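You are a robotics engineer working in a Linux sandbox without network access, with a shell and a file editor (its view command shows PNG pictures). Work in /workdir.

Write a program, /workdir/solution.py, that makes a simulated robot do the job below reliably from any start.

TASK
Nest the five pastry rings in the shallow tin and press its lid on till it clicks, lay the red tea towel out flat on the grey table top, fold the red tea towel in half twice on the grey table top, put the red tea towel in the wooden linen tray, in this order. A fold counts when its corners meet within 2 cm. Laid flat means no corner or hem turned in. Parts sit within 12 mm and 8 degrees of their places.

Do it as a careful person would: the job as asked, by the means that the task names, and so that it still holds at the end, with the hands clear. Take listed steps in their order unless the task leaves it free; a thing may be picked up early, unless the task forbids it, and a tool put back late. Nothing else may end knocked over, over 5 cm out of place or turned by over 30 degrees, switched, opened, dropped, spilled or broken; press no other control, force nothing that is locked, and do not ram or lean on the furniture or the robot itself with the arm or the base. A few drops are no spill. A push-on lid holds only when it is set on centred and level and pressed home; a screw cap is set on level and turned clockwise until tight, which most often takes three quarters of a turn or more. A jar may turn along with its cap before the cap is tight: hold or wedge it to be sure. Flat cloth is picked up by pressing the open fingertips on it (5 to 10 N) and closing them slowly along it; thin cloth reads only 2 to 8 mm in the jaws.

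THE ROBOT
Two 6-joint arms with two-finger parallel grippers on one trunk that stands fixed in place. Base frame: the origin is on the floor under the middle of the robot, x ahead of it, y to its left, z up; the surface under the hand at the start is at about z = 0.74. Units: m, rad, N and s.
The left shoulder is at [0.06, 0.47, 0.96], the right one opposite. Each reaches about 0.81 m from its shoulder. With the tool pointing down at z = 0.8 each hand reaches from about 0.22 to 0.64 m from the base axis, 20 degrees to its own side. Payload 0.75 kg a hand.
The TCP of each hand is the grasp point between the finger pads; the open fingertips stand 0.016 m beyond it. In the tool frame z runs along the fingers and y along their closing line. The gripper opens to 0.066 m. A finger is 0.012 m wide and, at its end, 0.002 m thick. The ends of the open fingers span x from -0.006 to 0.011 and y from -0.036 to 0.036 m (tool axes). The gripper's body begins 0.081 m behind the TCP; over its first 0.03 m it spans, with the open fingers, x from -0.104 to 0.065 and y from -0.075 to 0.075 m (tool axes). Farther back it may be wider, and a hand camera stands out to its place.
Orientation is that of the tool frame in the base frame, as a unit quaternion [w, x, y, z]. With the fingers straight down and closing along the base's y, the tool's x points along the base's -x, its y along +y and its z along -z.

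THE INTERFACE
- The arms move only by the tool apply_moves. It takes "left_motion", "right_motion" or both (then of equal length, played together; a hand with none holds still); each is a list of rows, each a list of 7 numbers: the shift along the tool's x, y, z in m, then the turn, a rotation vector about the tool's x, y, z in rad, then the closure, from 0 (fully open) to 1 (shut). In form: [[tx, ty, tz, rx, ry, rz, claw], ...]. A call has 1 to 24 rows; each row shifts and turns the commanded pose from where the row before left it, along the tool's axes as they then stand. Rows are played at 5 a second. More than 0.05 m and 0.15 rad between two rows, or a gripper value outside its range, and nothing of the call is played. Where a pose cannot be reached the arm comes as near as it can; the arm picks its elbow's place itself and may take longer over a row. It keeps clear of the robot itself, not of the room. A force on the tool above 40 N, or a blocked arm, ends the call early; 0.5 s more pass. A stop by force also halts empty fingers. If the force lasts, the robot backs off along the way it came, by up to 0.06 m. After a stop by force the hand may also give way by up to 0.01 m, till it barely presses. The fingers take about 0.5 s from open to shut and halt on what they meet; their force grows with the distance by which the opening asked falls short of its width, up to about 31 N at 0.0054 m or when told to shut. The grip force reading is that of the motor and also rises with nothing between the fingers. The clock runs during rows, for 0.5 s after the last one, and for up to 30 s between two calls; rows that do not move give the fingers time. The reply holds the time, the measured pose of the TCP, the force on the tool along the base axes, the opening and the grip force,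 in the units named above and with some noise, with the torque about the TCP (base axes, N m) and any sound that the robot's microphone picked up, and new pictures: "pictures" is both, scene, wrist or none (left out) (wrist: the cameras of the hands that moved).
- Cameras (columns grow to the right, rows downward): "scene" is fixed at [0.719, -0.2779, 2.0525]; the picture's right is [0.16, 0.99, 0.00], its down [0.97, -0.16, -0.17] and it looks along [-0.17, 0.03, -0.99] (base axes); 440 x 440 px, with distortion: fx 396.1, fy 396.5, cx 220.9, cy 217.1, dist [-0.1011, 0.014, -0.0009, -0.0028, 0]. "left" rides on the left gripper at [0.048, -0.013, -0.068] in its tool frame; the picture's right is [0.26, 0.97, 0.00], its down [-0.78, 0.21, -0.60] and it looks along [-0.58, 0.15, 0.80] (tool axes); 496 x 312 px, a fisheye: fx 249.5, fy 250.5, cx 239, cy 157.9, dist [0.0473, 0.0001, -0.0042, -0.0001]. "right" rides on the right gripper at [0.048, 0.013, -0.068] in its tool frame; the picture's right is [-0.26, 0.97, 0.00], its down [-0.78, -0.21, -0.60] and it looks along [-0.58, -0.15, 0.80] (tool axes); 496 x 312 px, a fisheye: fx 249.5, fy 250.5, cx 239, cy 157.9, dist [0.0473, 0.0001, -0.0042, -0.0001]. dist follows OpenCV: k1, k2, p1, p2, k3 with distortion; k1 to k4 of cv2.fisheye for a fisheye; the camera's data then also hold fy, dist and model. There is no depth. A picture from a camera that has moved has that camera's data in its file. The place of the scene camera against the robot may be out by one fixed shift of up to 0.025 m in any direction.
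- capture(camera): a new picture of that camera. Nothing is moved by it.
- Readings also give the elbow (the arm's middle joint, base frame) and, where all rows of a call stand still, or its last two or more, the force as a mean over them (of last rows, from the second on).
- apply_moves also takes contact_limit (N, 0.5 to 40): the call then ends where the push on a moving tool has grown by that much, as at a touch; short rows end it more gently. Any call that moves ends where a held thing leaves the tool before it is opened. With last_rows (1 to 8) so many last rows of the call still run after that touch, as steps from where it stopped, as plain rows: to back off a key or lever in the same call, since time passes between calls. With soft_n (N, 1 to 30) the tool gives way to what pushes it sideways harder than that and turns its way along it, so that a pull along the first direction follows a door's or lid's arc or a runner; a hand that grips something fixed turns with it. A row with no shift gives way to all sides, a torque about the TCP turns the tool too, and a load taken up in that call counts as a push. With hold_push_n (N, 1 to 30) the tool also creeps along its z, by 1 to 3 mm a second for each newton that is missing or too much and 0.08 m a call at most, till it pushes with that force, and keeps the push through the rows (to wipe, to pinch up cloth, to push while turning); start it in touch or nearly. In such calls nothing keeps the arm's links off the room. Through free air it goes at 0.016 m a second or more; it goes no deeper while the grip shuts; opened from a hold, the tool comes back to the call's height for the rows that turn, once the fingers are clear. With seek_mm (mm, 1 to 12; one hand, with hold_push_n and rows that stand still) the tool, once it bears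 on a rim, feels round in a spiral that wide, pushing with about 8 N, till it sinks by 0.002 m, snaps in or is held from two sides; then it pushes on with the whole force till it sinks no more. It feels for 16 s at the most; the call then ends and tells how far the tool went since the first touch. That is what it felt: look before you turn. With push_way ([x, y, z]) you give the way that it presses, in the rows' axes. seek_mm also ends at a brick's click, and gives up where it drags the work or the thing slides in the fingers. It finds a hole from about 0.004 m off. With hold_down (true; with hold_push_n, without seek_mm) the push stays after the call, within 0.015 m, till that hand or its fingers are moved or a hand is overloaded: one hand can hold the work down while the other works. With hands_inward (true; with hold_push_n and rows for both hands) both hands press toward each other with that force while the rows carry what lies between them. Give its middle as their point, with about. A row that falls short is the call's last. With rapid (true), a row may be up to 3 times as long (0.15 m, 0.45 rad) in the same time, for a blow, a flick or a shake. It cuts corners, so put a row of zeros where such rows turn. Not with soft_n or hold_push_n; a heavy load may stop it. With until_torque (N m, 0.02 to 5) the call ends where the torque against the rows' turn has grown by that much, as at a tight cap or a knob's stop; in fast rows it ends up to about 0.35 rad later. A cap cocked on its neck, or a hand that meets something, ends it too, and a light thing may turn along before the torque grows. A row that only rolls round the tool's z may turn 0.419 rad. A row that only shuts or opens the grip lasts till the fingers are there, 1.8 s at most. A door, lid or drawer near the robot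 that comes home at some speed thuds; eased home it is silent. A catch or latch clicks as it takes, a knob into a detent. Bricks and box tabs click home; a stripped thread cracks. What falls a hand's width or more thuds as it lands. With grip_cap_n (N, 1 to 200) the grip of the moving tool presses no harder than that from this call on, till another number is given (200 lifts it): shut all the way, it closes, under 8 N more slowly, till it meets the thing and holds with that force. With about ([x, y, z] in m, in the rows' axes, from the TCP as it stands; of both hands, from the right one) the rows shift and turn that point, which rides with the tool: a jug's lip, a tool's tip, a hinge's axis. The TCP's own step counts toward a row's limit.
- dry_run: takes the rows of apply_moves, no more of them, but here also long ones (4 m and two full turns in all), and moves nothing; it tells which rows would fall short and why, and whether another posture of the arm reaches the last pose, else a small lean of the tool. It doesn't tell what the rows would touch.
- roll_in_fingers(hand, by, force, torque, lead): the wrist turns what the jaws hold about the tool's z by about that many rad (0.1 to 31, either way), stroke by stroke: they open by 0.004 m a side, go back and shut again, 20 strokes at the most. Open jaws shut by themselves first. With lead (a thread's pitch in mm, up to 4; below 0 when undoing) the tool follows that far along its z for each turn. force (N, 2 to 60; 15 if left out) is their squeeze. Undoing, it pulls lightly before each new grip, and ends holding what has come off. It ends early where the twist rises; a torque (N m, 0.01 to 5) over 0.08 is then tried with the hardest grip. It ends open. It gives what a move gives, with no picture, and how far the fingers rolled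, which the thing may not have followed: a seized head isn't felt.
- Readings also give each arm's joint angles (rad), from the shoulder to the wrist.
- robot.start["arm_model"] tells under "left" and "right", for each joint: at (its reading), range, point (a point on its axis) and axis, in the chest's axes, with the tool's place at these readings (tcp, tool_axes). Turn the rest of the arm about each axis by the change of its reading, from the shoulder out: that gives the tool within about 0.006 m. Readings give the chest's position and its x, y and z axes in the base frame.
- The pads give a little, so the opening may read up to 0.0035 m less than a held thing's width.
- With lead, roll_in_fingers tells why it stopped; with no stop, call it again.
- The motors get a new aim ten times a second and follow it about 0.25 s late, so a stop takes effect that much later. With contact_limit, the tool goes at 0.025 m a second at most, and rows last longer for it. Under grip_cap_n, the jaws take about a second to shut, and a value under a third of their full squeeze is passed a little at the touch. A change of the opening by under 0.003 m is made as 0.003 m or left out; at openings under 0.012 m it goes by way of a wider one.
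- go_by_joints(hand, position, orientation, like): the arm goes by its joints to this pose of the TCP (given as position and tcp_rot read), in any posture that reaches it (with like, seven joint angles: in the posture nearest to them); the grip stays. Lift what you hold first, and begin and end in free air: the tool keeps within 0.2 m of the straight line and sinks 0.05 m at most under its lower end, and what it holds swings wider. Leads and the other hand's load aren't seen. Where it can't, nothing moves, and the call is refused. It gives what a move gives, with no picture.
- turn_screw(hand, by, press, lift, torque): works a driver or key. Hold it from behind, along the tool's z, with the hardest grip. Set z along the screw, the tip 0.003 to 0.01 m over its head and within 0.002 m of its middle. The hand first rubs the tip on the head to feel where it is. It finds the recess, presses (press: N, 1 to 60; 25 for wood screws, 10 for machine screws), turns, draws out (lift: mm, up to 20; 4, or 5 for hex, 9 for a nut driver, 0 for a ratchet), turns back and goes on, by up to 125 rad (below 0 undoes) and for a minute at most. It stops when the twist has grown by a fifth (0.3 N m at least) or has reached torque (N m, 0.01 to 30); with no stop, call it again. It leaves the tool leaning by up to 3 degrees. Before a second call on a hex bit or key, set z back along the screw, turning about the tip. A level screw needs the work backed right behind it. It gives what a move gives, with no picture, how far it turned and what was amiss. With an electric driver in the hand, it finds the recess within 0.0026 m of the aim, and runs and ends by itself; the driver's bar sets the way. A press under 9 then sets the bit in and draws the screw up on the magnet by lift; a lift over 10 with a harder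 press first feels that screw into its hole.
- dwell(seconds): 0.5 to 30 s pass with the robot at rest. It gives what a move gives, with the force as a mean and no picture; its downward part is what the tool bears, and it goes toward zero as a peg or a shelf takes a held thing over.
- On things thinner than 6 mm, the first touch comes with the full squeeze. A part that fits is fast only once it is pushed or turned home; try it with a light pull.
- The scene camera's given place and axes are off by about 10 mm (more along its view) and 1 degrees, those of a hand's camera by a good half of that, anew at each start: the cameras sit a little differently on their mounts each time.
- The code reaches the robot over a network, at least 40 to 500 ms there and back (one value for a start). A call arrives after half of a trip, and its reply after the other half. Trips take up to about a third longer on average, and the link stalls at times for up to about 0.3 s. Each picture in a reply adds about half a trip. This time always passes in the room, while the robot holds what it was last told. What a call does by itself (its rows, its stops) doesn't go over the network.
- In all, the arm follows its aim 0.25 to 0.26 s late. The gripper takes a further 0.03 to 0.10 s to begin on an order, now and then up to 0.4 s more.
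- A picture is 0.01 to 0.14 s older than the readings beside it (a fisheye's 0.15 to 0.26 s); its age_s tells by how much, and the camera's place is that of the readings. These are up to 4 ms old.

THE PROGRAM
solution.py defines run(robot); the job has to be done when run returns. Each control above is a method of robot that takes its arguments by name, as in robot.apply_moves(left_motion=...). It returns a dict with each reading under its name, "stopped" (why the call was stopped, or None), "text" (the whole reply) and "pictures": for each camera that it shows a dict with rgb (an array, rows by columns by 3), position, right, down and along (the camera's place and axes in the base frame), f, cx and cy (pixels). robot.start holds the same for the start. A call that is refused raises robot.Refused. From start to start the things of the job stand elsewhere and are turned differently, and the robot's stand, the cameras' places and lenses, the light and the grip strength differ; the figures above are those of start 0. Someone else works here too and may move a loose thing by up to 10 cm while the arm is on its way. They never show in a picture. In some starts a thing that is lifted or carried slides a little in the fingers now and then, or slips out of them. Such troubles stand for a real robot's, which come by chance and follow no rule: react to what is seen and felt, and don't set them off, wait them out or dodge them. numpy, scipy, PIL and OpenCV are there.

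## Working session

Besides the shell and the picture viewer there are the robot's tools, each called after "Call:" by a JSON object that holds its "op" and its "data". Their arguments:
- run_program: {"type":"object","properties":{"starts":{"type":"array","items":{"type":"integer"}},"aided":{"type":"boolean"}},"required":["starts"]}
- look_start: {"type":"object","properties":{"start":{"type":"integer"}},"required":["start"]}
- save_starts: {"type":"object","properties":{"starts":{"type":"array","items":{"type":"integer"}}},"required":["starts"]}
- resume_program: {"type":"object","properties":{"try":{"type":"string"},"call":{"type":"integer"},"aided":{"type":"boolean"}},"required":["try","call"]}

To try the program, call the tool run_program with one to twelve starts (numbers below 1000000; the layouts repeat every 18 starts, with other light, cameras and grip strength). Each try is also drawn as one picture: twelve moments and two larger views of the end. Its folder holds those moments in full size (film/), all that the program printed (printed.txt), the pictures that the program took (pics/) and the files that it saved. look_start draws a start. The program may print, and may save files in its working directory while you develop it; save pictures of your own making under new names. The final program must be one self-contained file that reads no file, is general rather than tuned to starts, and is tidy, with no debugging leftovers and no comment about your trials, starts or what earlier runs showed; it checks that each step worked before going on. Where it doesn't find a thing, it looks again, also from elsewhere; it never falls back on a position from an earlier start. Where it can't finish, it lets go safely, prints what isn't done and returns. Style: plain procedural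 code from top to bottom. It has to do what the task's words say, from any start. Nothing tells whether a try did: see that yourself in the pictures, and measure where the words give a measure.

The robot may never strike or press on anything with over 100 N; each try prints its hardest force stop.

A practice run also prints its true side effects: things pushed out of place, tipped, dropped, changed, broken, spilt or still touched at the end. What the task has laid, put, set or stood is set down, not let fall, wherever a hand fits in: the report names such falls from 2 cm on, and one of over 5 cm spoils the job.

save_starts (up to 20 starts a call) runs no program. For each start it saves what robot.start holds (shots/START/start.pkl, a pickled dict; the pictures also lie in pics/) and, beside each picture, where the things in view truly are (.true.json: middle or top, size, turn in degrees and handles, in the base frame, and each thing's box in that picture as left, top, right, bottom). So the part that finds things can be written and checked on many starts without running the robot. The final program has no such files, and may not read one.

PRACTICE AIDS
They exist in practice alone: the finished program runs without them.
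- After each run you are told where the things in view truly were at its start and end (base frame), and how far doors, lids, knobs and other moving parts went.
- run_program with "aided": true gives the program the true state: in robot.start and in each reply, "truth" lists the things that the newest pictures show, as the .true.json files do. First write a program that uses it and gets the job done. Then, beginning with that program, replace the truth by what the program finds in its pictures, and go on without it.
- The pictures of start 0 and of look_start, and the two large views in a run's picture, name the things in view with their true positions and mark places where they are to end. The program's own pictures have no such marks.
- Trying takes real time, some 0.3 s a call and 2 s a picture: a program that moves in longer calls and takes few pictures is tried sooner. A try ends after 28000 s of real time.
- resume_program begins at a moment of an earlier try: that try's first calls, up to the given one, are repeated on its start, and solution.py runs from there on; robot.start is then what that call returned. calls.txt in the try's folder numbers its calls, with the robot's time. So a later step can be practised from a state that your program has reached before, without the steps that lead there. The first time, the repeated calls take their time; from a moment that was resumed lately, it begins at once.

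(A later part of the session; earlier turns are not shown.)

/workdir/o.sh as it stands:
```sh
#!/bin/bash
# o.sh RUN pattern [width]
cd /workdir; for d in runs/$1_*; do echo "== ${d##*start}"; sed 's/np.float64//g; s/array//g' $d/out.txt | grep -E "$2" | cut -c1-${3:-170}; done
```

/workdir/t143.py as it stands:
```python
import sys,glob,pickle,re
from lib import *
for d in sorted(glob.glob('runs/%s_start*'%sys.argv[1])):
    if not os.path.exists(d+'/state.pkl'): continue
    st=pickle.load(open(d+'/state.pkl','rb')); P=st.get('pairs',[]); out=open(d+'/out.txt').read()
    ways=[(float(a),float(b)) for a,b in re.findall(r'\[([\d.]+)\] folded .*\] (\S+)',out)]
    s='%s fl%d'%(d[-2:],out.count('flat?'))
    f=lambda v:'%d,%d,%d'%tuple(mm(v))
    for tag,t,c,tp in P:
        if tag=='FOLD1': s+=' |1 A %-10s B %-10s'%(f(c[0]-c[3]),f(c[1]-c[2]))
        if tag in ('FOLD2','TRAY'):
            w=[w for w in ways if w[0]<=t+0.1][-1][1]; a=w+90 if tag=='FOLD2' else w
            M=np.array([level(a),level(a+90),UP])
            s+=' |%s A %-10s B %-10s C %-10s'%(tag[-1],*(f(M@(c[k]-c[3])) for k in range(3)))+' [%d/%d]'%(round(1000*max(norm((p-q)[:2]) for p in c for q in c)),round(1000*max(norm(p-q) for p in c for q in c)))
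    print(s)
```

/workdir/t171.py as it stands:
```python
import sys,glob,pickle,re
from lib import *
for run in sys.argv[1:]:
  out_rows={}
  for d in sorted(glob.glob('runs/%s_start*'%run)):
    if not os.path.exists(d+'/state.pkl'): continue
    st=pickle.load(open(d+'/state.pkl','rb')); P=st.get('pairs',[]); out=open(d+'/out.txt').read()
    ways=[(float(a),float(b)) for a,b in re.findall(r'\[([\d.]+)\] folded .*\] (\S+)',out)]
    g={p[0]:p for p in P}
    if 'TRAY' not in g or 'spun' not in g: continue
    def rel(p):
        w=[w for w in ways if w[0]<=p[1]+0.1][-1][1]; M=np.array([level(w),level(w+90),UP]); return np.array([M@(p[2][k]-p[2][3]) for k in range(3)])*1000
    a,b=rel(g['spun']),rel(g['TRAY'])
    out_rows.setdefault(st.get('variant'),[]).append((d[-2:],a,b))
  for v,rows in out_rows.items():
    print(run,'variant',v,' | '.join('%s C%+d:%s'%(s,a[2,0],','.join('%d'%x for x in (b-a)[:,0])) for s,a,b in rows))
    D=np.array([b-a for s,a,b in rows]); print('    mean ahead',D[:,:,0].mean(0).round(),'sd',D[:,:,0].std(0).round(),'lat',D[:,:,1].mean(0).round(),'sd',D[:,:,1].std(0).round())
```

```bash
cd /workdir; python3 t143.py 132; python3 t171.py 132; ./o.sh 132 'Error|flat\?|fell short|STACK' 200
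```

```text
36 fl1 |1 A -11,-4,13  B -11,16,-1  |2 A 7,6,2      B 7,-5,7     C 7,-2,8     [11/12] |Y A 1,13,3     B -1,5,9     C -6,19,10   [20/22]
39 fl1 |1 A -19,2,20   B -12,16,16  |2 A 4,3,1      B 23,-5,0    C 25,3,8     [25/26]
41 fl1 |1 A -4,1,12    B -23,20,13  |2 A 3,3,6      B 9,7,7      C 5,-1,7     [11/13] |Y A 0,-6,3     B 5,4,3      C 1,-7,5     [11/11]
44 fl1 |1 A 1,-7,17    B -11,23,9   |2 A -1,-9,2    B 9,-24,4    C 3,-20,10   [26/26] |Y A -8,-8,3    B 4,-27,5    C -4,-18,6   [27/28] |Y A -7,-9,3    B 1,-29,5    C -36,55,3   [92/92]
45 fl1 |1 A -7,-2,16   B -25,19,4   |2 A 5,0,2      B 19,0,4     C 7,-8,9     [19/20] |Y A 0,-2,2     B 15,-6,4    C -3,-12,10  [19/20]
46 fl1 |1 A -9,-17,19  B -10,17,12  |2 A -2,1,8     B -5,-4,8    C -5,1,9     [6/10] |Y A -9,-1,9    B -17,1,7    C -25,6,9    [26/28]
47 fl6
49 fl1 |1 A -17,-5,13  B -17,16,18  |2 A -1,14,4    B 35,30,0    C 14,6,5     [46/46] |Y A 0,13,4     B 34,11,0    C 7,0,2      [36/36]
66 fl1 |1 A -3,0,13    B -17,15,0   |2 A 2,1,4      B -1,9,9     C -3,6,9     [9/13] |Y A -3,-1,4    B -20,-1,4   C -16,-4,4   [20/21]
71 fl1 |1 A -10,-1,13  B -13,22,7   |2 A 4,4,5      B 1,2,8      C 6,5,8      [8/11] |Y A -5,3,3     B -7,1,9     C -10,5,9    [11/14]
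72 fl1 |1 A -12,-4,17  B -22,17,16  |2 A 1,5,2      B 21,-6,0    C 16,-3,4    [24/24]
73 fl0
132 variant 0 36 C+7:-4,-6,-13 | 44 C+4:-7,-9,-40 | 46 C-6:-6,-11,-19 | 66 C-8:-5,-11,-7
    mean ahead [ -6. -10. -20.] sd [ 1.  2. 13.] lat [ 1.  1. 24.] sd [ 4.  6. 31.]
132 variant 1 41 C+9:-2,-7,-8 | 45 C+7:-5,-4,-10 | 49 C+13:-1,-2,-6 | 71 C+4:-8,-9,-13
    mean ahead [ -4.  -6. -10.] sd [3. 3. 3.] lat [-3. -9. -4.] sd [3. 6. 5.]
== 36
[147.7] flat? [[0.215, -0.023], [0.219, -0.369], [0.729, -0.361], [0.729, -0.008]] sides [0.346 0.51  0.353 0.515] tucked [np.False_, np.False_, np.False_, np.False_] area 1.01 scores [0.89 0.92 0.94 
[334.2] STACK FOLD2 A,B,C from D [[6, 7, 2], [7, -4, 7], [7, -1, 8]] spread 12 xy 11
[392.3] STACK spun A,B,C from D [[-6, 6, 3], [5, 5, 8], [3, 7, 8]] spread 12 xy 11
[445.2] STACK gripped A,B,C from D [[-6, 7, 2], [4, 6, 8], [2, 7, 9]] spread 12 xy 10
[449.8] STACK at wall A,B,C from D [[-6, 7, 1], [4, 5, 8], [-5, 1, 8]] spread 12 xy 10
[453.9] STACK laid A,B,C from D [[-13, 2, 3], [-5, -1, 9], [-19, -5, 10]] spread 22 xy 20
[455.3] STACK upright A,B,C from D [[-12, 2, 3], [-5, -2, 9], [-18, -5, 10]] spread 21 xy 19
[459.6] STACK TRAY A,B,C from D [[-13, 2, 3], [-5, -1, 9], [-19, -5, 10]] spread 22 xy 20
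== 39
[162.3] flat? [[0.209, 0.005], [0.215, -0.329], [0.729, -0.321], [0.721, 0.032]] sides [0.334 0.514 0.353 0.513] tucked [np.False_, np.False_, np.False_, np.False_] area 1.01 scores [0.9  0.88 0.95 0.
[417.0] STACK FOLD2 A,B,C from D [[4, 3, 1], [23, -2, 0], [24, 6, 8]] spread 26 xy 25
[486.5] STACK spun A,B,C from D [[-4, 4, 1], [-1, 24, 0], [-9, 23, 5]] spread 25 xy 25
[600.9] Error w in widths[first - 1:first + 5]] for h in poses})['stopped']):
    if S['reading']['clock'] > S.get('limit', 1e9): raise RuntimeError('time limit')
RuntimeError: time limit
== 41
[149.8] flat? [[0.253, 0.084], [0.251, -0.262], [0.758, -0.27], [0.763, 0.077]] sides [0.346 0.508 0.347 0.51 ] tucked [np.False_, np.False_, np.False_, np.False_] area 1.00 scores [0.89 0.92 0.95 0.9
[330.3] STACK FOLD2 A,B,C from D [[3, 3, 6], [8, 8, 7], [5, -1, 7]] spread 13 xy 11
[397.9] STACK spun A,B,C from D [[-3, 2, 7], [-20, 8, 2], [-7, 8, 7]] spread 22 xy 22
[453.6] STACK gripped A,B,C from D [[-2, 3, 6], [-19, 8, 2], [-6, 8, 6]] spread 21 xy 21
[458.7] STACK at wall A,B,C from D [[-2, 3, 7], [-16, 10, 3], [-3, 6, 7]] spread 19 xy 19
[462.8] STACK laid A,B,C from D [[6, 3, 3], [-6, 4, 3], [6, 7, 4]] spread 12 xy 12
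[465.4] STACK upright A,B,C from D [[6, 2, 3], [-4, 5, 3], [7, 7, 3]] spread 11 xy 11
[468.9] STACK TRAY A,B,C from D [[6, 2, 3], [-5, 4, 3], [6, 3, 5]] spread 11 xy 11
== 44
[161.8] flat? [[0.25, 0.076], [0.257, -0.266], [0.762, -0.263], [0.763, 0.089]] sides [0.342 0.505 0.352 0.513] tucked [np.False_, np.False_, np.False_, np.False_] area 1.02 scores [0.87 0.84 0.93 0.9
[358.6] STACK FOLD2 A,B,C from D [[0, -9, 2], [12, -23, 4], [6, -19, 10]] spread 26 xy 26
[425.7] STACK spun A,B,C from D [[10, 0, 2], [24, 10, 4], [21, 4, 10]] spread 26 xy 26
[483.7] STACK gripped A,B,C from D [[9, 0, 2], [24, 10, 4], [21, 3, 9]] spread 26 xy 26
[489.9] STACK at wall A,B,C from D [[9, -4, 2], [26, 3, 4], [20, -3, 6]] spread 26 xy 26
[494.9] STACK laid A,B,C from D [[9, -8, 3], [27, 3, 6], [18, -2, 5]] spread 28 xy 27
[497.3] STACK upright A,B,C from D [[9, -8, 3], [27, 2, 6], [18, -3, 5]] spread 28 xy 27
[502.4] STACK TRAY A,B,C from D [[8, -8, 3], [27, 3, 5], [18, -5, 6]] spread 28 xy 27
[538.6] STACK gripped A,B,C from D [[9, -8, 2], [27, 2, 6], [17, -4, 4]] spread 28 xy 27
[543.1] STACK at wall A,B,C from D [[9, -8, 3], [27, 2, 5], [-22, -13, 4]] spread 51 xy 51
[548.9] STACK laid A,B,C from D [[9, -7, 3], [28, 1, 5], [-58, -16, 56]] spread 101 xy 88
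[551.5] STACK upright A,B,C from D [[9, -7, 3], [28, 1, 5], [-71, -20, 56]] spread 113 xy 101
[556.6] STACK TRAY A,B,C from D [[9, -7, 3], [29, 1, 5], [-55, -36, 3]] spread 92 xy 92
== 45
[155.4] flat? [[0.239, 0.025], [0.252, -0.321], [0.756, -0.311], [0.75, 0.039]] sides [0.346 0.504 0.35  0.511] tucked [np.False_, np.False_, np.False_, np.False_] area 1.00 scores [0.92 0.93 0.92 0.9
[344.8] STACK FOLD2 A,B,C from D [[5, 1, 2], [19, 4, 4], [8, -7, 9]] spread 20 xy 19
[410.3] STACK spun A,B,C from D [[-1, 5, 2], [-4, 19, 5], [7, 9, 9]] spread 20 xy 19
[462.1] STACK gripped A,B,C from D [[-1, 4, 3], [-6, 18, 6], [3, 6, 14]] spread 20 xy 19
[467.6] STACK at wall A,B,C from D [[-1, 5, 3], [-4, 18, 5], [2, 1, 13]] spread 20 xy 18
[471.9] STACK laid A,B,C from D [[2, 0, 2], [-1, 13, 5], [8, -4, 10]] spread 20 xy 19
[474.6] STACK upright A,B,C from D [[2, 0, 2], [2, 17, 4], [11, 0, 10]] spread 20 xy 19
[478.3] STACK TRAY A,B,C from D [[2, 0, 2], [3, 16, 4], [12, -1, 10]] spread 20 xy 19
== 46
[148.2] flat? [[0.252, 0.015], [0.253, -0.332], [0.771, -0.336], [0.773, 0.018]] sides [0.347 0.518 0.354 0.521] tucked [np.False_, np.False_, np.False_, np.False_] area 1.02 scores [0.92 0.95 0.94 0.
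[323.6] STACK FOLD2 A,B,C from D [[-2, 1, 8], [-5, -4, 8], [-5, 1, 9]] spread 10 xy 6
[380.9] STACK spun A,B,C from D [[-1, -2, 8], [2, -6, 8], [-2, -6, 9]] spread 11 xy 6
[433.5] STACK gripped A,B,C from D [[-1, -2, 8], [3, -6, 9], [-1, -8, 9]] spread 12 xy 8
[438.2] STACK at wall A,B,C from D [[-1, -3, 10], [-4, -8, 8], [-18, -10, 8]] spread 22 xy 21
[442.1] STACK laid A,B,C from D [[0, -9, 9], [-4, -17, 7], [-14, -24, 10]] spread 30 xy 28
[443.5] STACK upright A,B,C from D [[0, -9, 9], [-4, -17, 7], [-14, -24, 10]] spread 30 xy 28
[447.3] STACK TRAY A,B,C from D [[0, -9, 9], [-4, -17, 7], [-10, -24, 9]] spread 28 xy 26
== 47
[151.9] flat? [[0.244, 0.032], [0.255, -0.302], [0.766, -0.302], [0.761, 0.046]] sides [0.335 0.511 0.348 0.517] tucked [np.True_, np.False_, np.False_, np.False_] area 1.01 scores [0.89 0.85 0.93 0.9
[229.9] flat? [[0.228, 0.016], [0.259, -0.324], [0.761, -0.285], [0.739, 0.064]] sides [0.341 0.503 0.35  0.513] tucked [np.True_, np.False_, np.False_, np.False_] area 1.01 scores [0.85 0.91 0.94 0.9
[323.9] flat? [[0.214, 0.016], [0.251, -0.322], [0.758, -0.263], [0.716, 0.084]] sides [0.34  0.51  0.349 0.507] tucked [np.True_, np.False_, np.False_, np.False_] area 1.00 scores [0.82 0.9  0.94 0.9
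[418.2] flat? [[0.245, 0.023], [0.252, -0.312], [0.764, -0.308], [0.757, 0.044]] sides [0.335 0.512 0.351 0.512] tucked [np.True_, np.False_, np.False_, np.False_] area 1.01 scores [0.88 0.85 0.93 0.9
[493.4] flat? [[0.236, 0.02], [0.251, -0.311], [0.757, -0.302], [0.748, 0.048]] sides [0.331 0.506 0.35  0.513] tucked [np.True_, np.False_, np.False_, np.False_] area 1.00 scores [0.86 0.8  0.94 0.93
[573.6] flat? [[0.234, 0.029], [0.248, -0.306], [0.763, -0.302], [0.749, 0.048]] sides [0.335 0.515 0.35  0.516] tucked [np.False_, np.False_, np.False_, np.False_] area 1.02 scores [0.92 0.81 0.92 0.
[600.9] Error ^^^^^^^^^^^^^^^^^^^^^^^^^^^^^^^^^^^^^^^^^^^^^^^^^
    if S['reading']['clock'] > S.get('limit', 1e9): raise RuntimeError('time limit')
RuntimeError: time limit
== 49
[152.7] flat? [[0.231, 0.053], [0.245, -0.292], [0.751, -0.283], [0.749, 0.068]] sides [0.345 0.506 0.351 0.518] tucked [np.False_, np.False_, np.False_, np.False_] area 1.01 scores [0.91 0.94 0.91 0.
[344.1] STACK FOLD2 A,B,C from D [[-4, 13, 4], [28, 36, 0], [12, 9, 5]] spread 46 xy 46
[402.9] STACK spun A,B,C from D [[-13, -3, 5], [-35, 28, 0], [-8, 12, 3]] spread 45 xy 45
[454.9] a move fell short: stopped in row 6 (right hand): the held thing left the tool; the commanded pose is now the measured one
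[463.2] STACK gripped A,B,C from D [[-13, -3, 3], [-31, 31, 0], [-4, 12, 0]] spread 44 xy 44
[468.3] STACK at wall A,B,C from D [[-12, 0, 3], [-18, 36, 0], [2, 10, 1]] spread 40 xy 40
[472.4] STACK laid A,B,C from D [[-12, -5, 4], [-21, 28, 0], [-2, 5, 2]] spread 35 xy 35
[474.9] STACK upright A,B,C from D [[-12, -4, 3], [-20, 30, 0], [-2, 7, 1]] spread 36 xy 36
[478.5] STACK TRAY A,B,C from D [[-12, -4, 4], [-20, 30, 0], [-2, 7, 2]] spread 36 xy 36
== 66
[163.7] flat? [[0.242, 0.046], [0.241, -0.303], [0.75, -0.292], [0.743, 0.05]] sides [0.349 0.51  0.343 0.501] tucked [np.False_, np.False_, np.False_, np.False_] area 0.99 scores [0.85 0.92 0.91 0.93
[360.2] STACK FOLD2 A,B,C from D [[2, 1, 4], [-2, 9, 9], [-4, 5, 9]] spread 13 xy 9
[428.1] STACK spun A,B,C from D [[-2, 2, 8], [-3, -9, 7], [1, -8, 9]] spread 12 xy 11
[481.2] STACK gripped A,B,C from D [[-2, 4, 7], [-3, -8, 6], [1, -6, 8]] spread 12 xy 12
[486.6] STACK at wall A,B,C from D [[-1, 5, 4], [-5, -7, 4], [-1, -6, 5]] spread 13 xy 13
[490.9] STACK laid A,B,C from D [[2, -4, 5], [4, -20, 5], [6, -15, 4]] spread 21 xy 20
[492.7] STACK upright A,B,C from D [[3, -3, 4], [4, -19, 4], [6, -14, 3]] spread 20 xy 19
[496.9] STACK TRAY A,B,C from D [[2, -3, 4], [4, -20, 4], [7, -15, 4]] spread 21 xy 20
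== 71
[176.2] flat? [[0.24, 0.05], [0.247, -0.295], [0.746, -0.297], [0.746, 0.051]] sides [0.345 0.499 0.348 0.506] tucked [np.False_, np.False_, np.False_, np.False_] area 1.00 scores [0.88 0.83 0.92 0.95
[416.6] STACK FOLD2 A,B,C from D [[3, 5, 5], [1, 2, 8], [5, 6, 8]] spread 11 xy 8
[487.5] STACK spun A,B,C from D [[-4, 3, 4], [-1, 2, 6], [-3, 4, 7]] spread 9 xy 5
[553.0] STACK gripped A,B,C from D [[-5, 5, 4], [-2, 3, 8], [-4, 5, 9]] spread 11 xy 7
[559.1] STACK at wall A,B,C from D [[-4, 6, 5], [-2, 3, 9], [-6, 1, 9]] spread 11 xy 7
[564.4] STACK laid A,B,C from D [[-3, -5, 4], [0, -7, 9], [-4, -11, 9]] spread 15 xy 12
[568.2] STACK upright A,B,C from D [[-3, -5, 4], [0, -7, 9], [-3, -10, 9]] spread 14 xy 10
[572.9] STACK TRAY A,B,C from D [[-3, -5, 3], [0, -7, 9], [-4, -10, 9]] spread 14 xy 11
== 72
[154.8] flat? [[0.207, -0.03], [0.225, -0.374], [0.733, -0.346], [0.718, 0.007]] sides [0.345 0.509 0.353 0.512] tucked [np.False_, np.False_, np.False_, np.False_] area 1.02 scores [0.88 0.92 0.94 0.
[363.9] STACK FOLD2 A,B,C from D [[0, 5, 2], [22, -4, 0], [16, -1, 4]] spread 24 xy 24
[427.1] STACK spun A,B,C from D [[-3, 1, 2], [8, 23, 0], [6, 17, 3]] spread 25 xy 25
[579.9] Error Traceback (most recent call last):
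== 73
[41.7] Error Traceback (most recent call last):
NameError: name 'cache_calibration' is not defined
```

```bash
cd /workdir; cat src/85_fold.py
```

```text
# ---------------------------------------------------------------- folding the towel and putting it away

LEAN = {'left': -25, 'right': 10}       # how far the fingertips swing outward as they lay a corner down


def take_over(starts, ends, ahead, marks, **options):
    """Take the held corners through marks (share of the way, height) from their starts toward their ends.
    The hands turn as the corners do."""
    reply = travel({h: [laying_pose(h, at_height(starts[h] + share * (ends[h] - starts[h]), TABLE + z), ahead, turned(share), share)
                        for share, z in marks] for h in HANDS}, speed=0.12, **options)
    check_hold()
    return reply


def turned(share): return 0.5 + 0.5 * share if S['tag'] == 'fold 1' and S['variant'] else max(0.5, share)  # dev


def laying_pose(h, point, ahead, turned=1.0, leant=1.0):
    """The pose of a hand that holds a corner here, with these shares of its last turn and lean."""
    yaws = [ahead + S['facing'][h] + twist * SIDE[h] * turned for twist in (90, 80, 70)]
    return leaning(h, point, yaws, ahead + 45 * SIDE[h], LEAN[h] * leant, S['tilt'][h])


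def within(h, corner, ahead, back, inward):
    """The point so far back from a far corner, and so far toward the other one."""
    return corner - back * level(ahead) - inward * level(ahead + 90 * SIDE[h])


def draw_in(length, roll):
    """Lift the held edge toward the robot until nearly half of the towel hangs; the hands roll to keep its hem up.
    Returns the heading of the fold, where the hands are, where the far corners should be and the marks of the way there."""
    across = at_height(tips('left') - tips('right'), 0)
    ahead, middle, rise = heading(across) - 90, (tips('left') + tips('right')) / 2, 0.625 * length - 0.054
    back = middle - (min(tips(h)[0] for h in HANDS) - 0.215) * level(ahead)
    S['tilt'] = {h: roll - np.degrees(np.arcsin(tool(h)[1][2, 0])) for h in HANDS}
    marks = [(at_height(middle + share * (back - middle), TABLE + z * rise), share / 2) for share, z in ((0.5, 0.5), (1, 1), (1, 0.77))]
    travel({h: [laying_pose(h, place + SIDE[h] * (across / 2 + 0.002 * unit(across)), ahead, turned, 0) for place, turned in marks]
            for h in HANDS}, speed=0.15)
    check_hold()
    pairs('drawn in'); mark('drawn in'); snap('drawn in ' + S['tag'], *HANDS)  # dev
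    starts = {h: tips(h) for h in HANDS}
    corners = {h: at_height(within(h, starts[h], ahead, -0.64 * length, -0.032), CLOTH_TOP) for h in HANDS}
    return ahead, starts, corners, [(0.25, 0.72 * rise), (0.5, 0.59 * rise), (0.78, 0.09), (0.94, 0.048)]


def set_down(ends, ahead, height):
    """The right hand pins its corner while the left one lets go; then it opens, combs its corner out and pats it flat."""
    out = {h: level(ahead + 45 * SIDE[h]) for h in HANDS}
    settle_both({h: laying_pose(h, at_height(ends[h], TABLE + z), ahead) for h, z in zip(HANDS, (0.027, height + 0.009))},
                within=0.002, speed=0.06)
    pairs('over'); mark('over'); snap('over ' + S['tag'], *HANDS)  # dev
    bear_down({'right': laying_pose('right', at_height(ends['right'], TABLE + height), ahead)}, 3)
    pairs('pinned')  # dev
    work_jaws(['left'], [0.03] * 4)
    pairs('left open')  # dev
    p, R = tool('left')
    travel({'left': [(p + 0.025 * out['left'] + 0.014 * UP, R), (p + 0.03 * out['left'] + 0.07 * UP, R)]}, speed=0.08)
    pairs('left gone')  # dev
    pairs('down'); mark('down'); print('pin off', mm(tips('right') - at_height(ends['right'], TABLE)))  # dev
    p, R = open_outward({'right': out['right']}, 0.036)['right']
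    pairs('opened')  # dev
    settle('right', p + 0.007 * UP, R, within=0.002, tries=2, speed=0.06)
    pairs('eased')  # dev
    move('right', p + 0.007 * UP + 0.033 * out['right'], R, speed=0.05)
    pairs('combed')  # dev
    bear_down({'right': (p + 0.033 * out['right'], R)}, 4)
    move('right', tool('right')[0] + 0.06 * UP, R)


def first_fold(corners):
    """Take the near edge of the flat towel over to the far one."""
    S['tag'] = 'fold 1'  # dev
    near = grip_corners({h: (corners[k], -45 * SIDE[h], 0) for k, h in enumerate(HANDS)}, {'left': -135, 'right': 135})
    end, side = match_print(S['close up']['right'], near['right'], 45, [(0, 0), (0, 0.5), (0.5, 0), (0.5, 0.5)], 0.01)[2]
    S['stripes'] = end, 0.5 - side
    print('stripes', end, side); pairs('scraped 1'); mark('scraped 1')  # dev
    ahead, starts, far, marks = draw_in(TOWEL[0], 6)
    tails = {'left': (0.046, 0.025), 'right': (0.051, 0.044)}
    reply = take_over(starts, {h: within(h, far[h], ahead, *tails[h]) for h in HANDS}, ahead, marks[:3], rest=2, pictures='wrist')
    keep('half over fold 1', [look(h, reply) for h in HANDS]); pairs('half over')  # dev
    fits = {h: match_print(look(h, reply), far[h], ahead - 135 * SIDE[h], [stripes], 0.04)
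            for h, stripes in zip(HANDS, ((0.5 - end, 0.5 - side), (side, 0.5 - end)))}
    print('far corners', [('%.3f' % fits[h][0], mm(fits[h][1]), mm(fits[h][1] - far[h])) for h in HANDS])  # dev
    surer = min(HANDS, key=lambda h: fits[h][0])
    if abs(norm(fits['left'][1] - fits['right'][1]) - TOWEL[1]) < 0.025:
        far = {h: fits[h][1] for h in HANDS}
    else:
        far = {h: far[h] + fits[surer][1] - far[surer] for h in HANDS}
    ends = {h: within(h, far[h], ahead, *tails[h]) for h in HANDS}
    across = ends['left'] - ends['right']
    excess = max(0, norm(across) - norm(starts['left'] - starts['right']) - 0.002)
    ends = {h: ends[h] - SIDE[h] * excess / 2 * unit(across) for h in HANDS}
    print('excess', mm(excess), 'span', mm(norm(across)))  # dev
    take_over(starts, ends, ahead, marks[3:])
    set_down(ends, ahead, 0.005)
    pairs('FOLD1'); mark('fold 1'); S['tag'] = 'after 1'  # dev
    see_corners({h: (far[h], ahead - 135 * SIDE[h], 0) for h in HANDS})  # dev
    return check_fold((far['left'] + far['right']) / 2 - TOWEL[0] / 4 * level(ahead), ahead, TOWEL * [0.5, 1])


def find_folded(guess, ahead):
    """The middle of the folded towel, the heading of its edges that lies nearest to ahead, and its size."""
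    rest_hand('left')
    views = table_views([(guess[0] + 0.05, guess[1] + 0.03, 20), (guess[0] - 0.05, guess[1] - 0.03, 0)], 0.33)
    keep('folded', views)  # dev
    outline = towel_outline(chart(views, guess - 0.26, guess + 0.26, TABLE + 0.008, 0.002))
    (x, y), size, angle = cv2.minAreaRect((1000 * outline[:, :2]).astype(np.float32))
    quarter = round((ahead - angle) / 90)
    size = np.array(size)[::-1 if quarter % 2 else 1] / 1000
    print('folded', round(x), round(y), size, angle + 90 * quarter)  # dev
    return np.array([x / 1000, y / 1000, CLOTH_TOP]), angle + 90 * quarter, size


def check_fold(guess, ahead, size):
    """The middle and the heading of a towel that should now be folded to this size."""
    middle, ahead, found = find_folded(guess, ahead)
    if np.abs(found - size).max() > 0.07:
        raise Trouble('the towel did not fold in half')
    return middle, ahead


def turn_folded(middle, ahead, goal, way, slant, radius):
    """Turn the folded towel on the table until its heading ahead has become way, and bring its middle near a goal.
    The fingertips press it so far from its middle, on a line that slants by so much from that heading."""
    for _ in range(3):
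        turn_on_table(middle, goal, 1.08 * (way - ahead), np.clip(ahead + slant, 50, 160), radius)
        middle, found, size = find_folded(goal, way)
        ahead = found if size[0] < size[1] else found + 90 * np.sign(ahead - way)
        pairs('turned')  # dev
        if abs(ahead - way) < 12 and norm(middle - goal) < 0.04:
            return middle, ahead, size
    raise Trouble('the folded towel could not be turned')


def second_fold(middle, ahead):
    """Turn the doubled towel so that its right edge is near, and take that over to the far one."""
    S['tag'] = 'fold 2'  # dev
    middle, across, size = turn_folded(middle, ahead, np.array([0.45, S['lane'] + 0.045, CLOTH_TOP]), -82, 149, 0.105)
    mark('turned')  # dev
    ahead = across + 90
    grip_corners({h: (middle - size[1] / 2 * level(ahead) - SIDE[h] * size[0] / 2 * level(across) + 0.005 * UP * (h == 'left'),
                      ahead - 45 * SIDE[h], -30) for h in HANDS}, {'left': -135, 'right': -45})
    pairs('scraped 2'); mark('scraped 2')  # dev
    ahead, starts, far, marks = draw_in(TOWEL[1], 0)
    reply = take_over(starts, {h: within(h, far[h], ahead, 0.033, 0.032) for h in HANDS}, ahead, marks[:2], rest=2, pictures='wrist')
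    view, guess = look('right', reply), far['right'] + 0.003 * UP
    keep('half over fold 2', [look(h, reply) for h in HANDS]); pairs('half over')  # dev
    outer = corner_in(view, guess, ahead + 135, guess[2])[0]
    upper = match_print(view, outer, ahead + 135, [S['stripes']], 0.015)[1]
    print('far corner 2', mm(outer), 'from guess', mm(outer - guess), 'upper', mm(upper - outer))  # dev
    corner = (outer + upper) / 2
    shift = within('right', corner, ahead, 0.0225, 0.025) - starts['right']
    ends = {h: starts[h] + shift for h in HANDS}
    take_over(starts, ends, ahead, marks[2:3]); pairs('nearly over'); snap('nearly over fold 2', 'right')  # dev
    take_over(starts, ends, ahead, marks[3:])
    pairs('hover'); snap('hover fold 2', 'right')  # dev
    set_down(ends, ahead, 0.008)
    stack('FOLD2'); mark('fold 2'); S['tag'] = 'after 2'  # dev
    see_corners({'right': (corner, ahead + 135, 0)})  # dev
    return check_fold(at_height(within('right', corner, ahead, TOWEL[1] / 4, TOWEL[0] / 4), CLOTH_TOP), ahead, TOWEL[::-1] / 2)


def restore_tray():
    """Draw the tray back by as much as it was drawn aside. Returns it."""
    tray = find_tray()
    home = tray[0][1] + S['drawn']
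    for _ in range(3):
        if abs(S['drawn']) < 0.015:
            break
        draw_tray(tray, S['drawn'])
        tray = find_tray()
        S['drawn'] = home - tray[0][1]
    return tray


def in_tray(tray):
    """Whether the towel lies within the tray's walls."""
    views = table_views([(tray[0][0], tray[0][1] + 0.04, 0), (tray[0][0] - 0.04, tray[0][1] + 0.1, 25)], 0.33)
    keep('tray', views[:1])  # dev
    outline = towel_outline(chart(views, tray[0] - 0.4, tray[0] + 0.4, TABLE + 0.015, 0.002))
    print('in tray by', mm(np.percentile(inside(tray, outline), [0, 1])))  # dev
    return np.percentile(inside(tray, outline), 1) > 0.0


def put_away(middle, ahead):
    """Turn the towel's spine to the tray, draw the tray back, and take the towel over its wall by the spine."""
    h, width, spare = 'right', 0.058, 0.004
    way = np.clip((find_tray()[1] + 90) % 180, 80, 100)
    middle, inward, size = turn_folded(middle, ahead, np.array([0.41, S['lane'] + 0.05, CLOTH_TOP]), way, 52, 0.095)
    stack('spun'); mark('spun')  # dev
    tray = restore_tray()
    yaw = (tray[1] + 90) % 180 - 90
    end = tray[0] - 0.072 * level(yaw + 90)
    for _ in range(4):
        middle, inward, size = find_folded(middle, inward)
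        if not scrape({h: pinching_pose(h, middle - (size[0] / 2 + spare - width / 2) * level(inward), inward, -90)},
                      {h: level(inward)}, width, 0):
            release([h])
            continue
        stack('gripped'); mark('gripped'); snap('gripped', h)  # dev
        start = tips(h)
        length = (start - end) @ level(yaw + 90)
        marks = [(length, start[2] - TABLE + 0.008, 45), (min(0.3, length - 0.02), 0.035, 45), (min(0.24, length - 0.04), 0.07, 45),
                 (0.165, 0.07, 45), (0.12, 0.05, 45), (0.07, 0.046, 45), (0, 0.032, 45)]
        pose = lambda short, z, lean: leaning(h, at_height(end + short / length * (start - end), TABLE + z), [yaw], yaw - 90, lean)
        travel({h: [pose(*mark_) for mark_ in marks[:3]]}, speed=0.1); stack('at wall'); snap('at wall', h)  # dev
        travel({h: [pose(*mark_) for mark_ in marks[3:]]}, speed=0.1)
        stack('laid'); snap('laid', h); show(h, tag='laid')  # dev
        if S['variant']: travel({h: [pose(0.008, 0.02, 10)]}, speed=0.1); stack('upright')  # dev
        else: travel({h: [pose(0.002, 0.022, 45)]}, speed=0.1); stack('upright')  # dev
        work_jaws([h], [0.05 if S['variant'] else 0.025] * 4)
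        travel({h: [(tool(h)[0] + 0.01 * UP + (0 if S['variant'] else 0.02) * level(yaw - 90), tool(h)[1]), (tool(h)[0] + 0.08 * UP + (0 if S['variant'] else 0.03) * level(yaw - 90), tool(h)[1])]}, speed=0.1)
        stack('TRAY'); mark('in tray')  # dev
        if in_tray(tray):
            return
        middle = (middle + tray[0] * [1, 1, 0] + CLOTH_TOP * UP) / 2
    raise Trouble('the folded towel would not go into the tray')
```

```bash
cd /workdir; tail -40 runs/132_start72/printed.txt | cut -c1-220; echo ------; tail -32 runs/132_start39/printed.txt | cut -c1-220; echo -----; grep -n -A12 'STACK TRAY' runs/132_start44/printed.txt | head -40 | cut -c1-200
```

```text
------
-----
```

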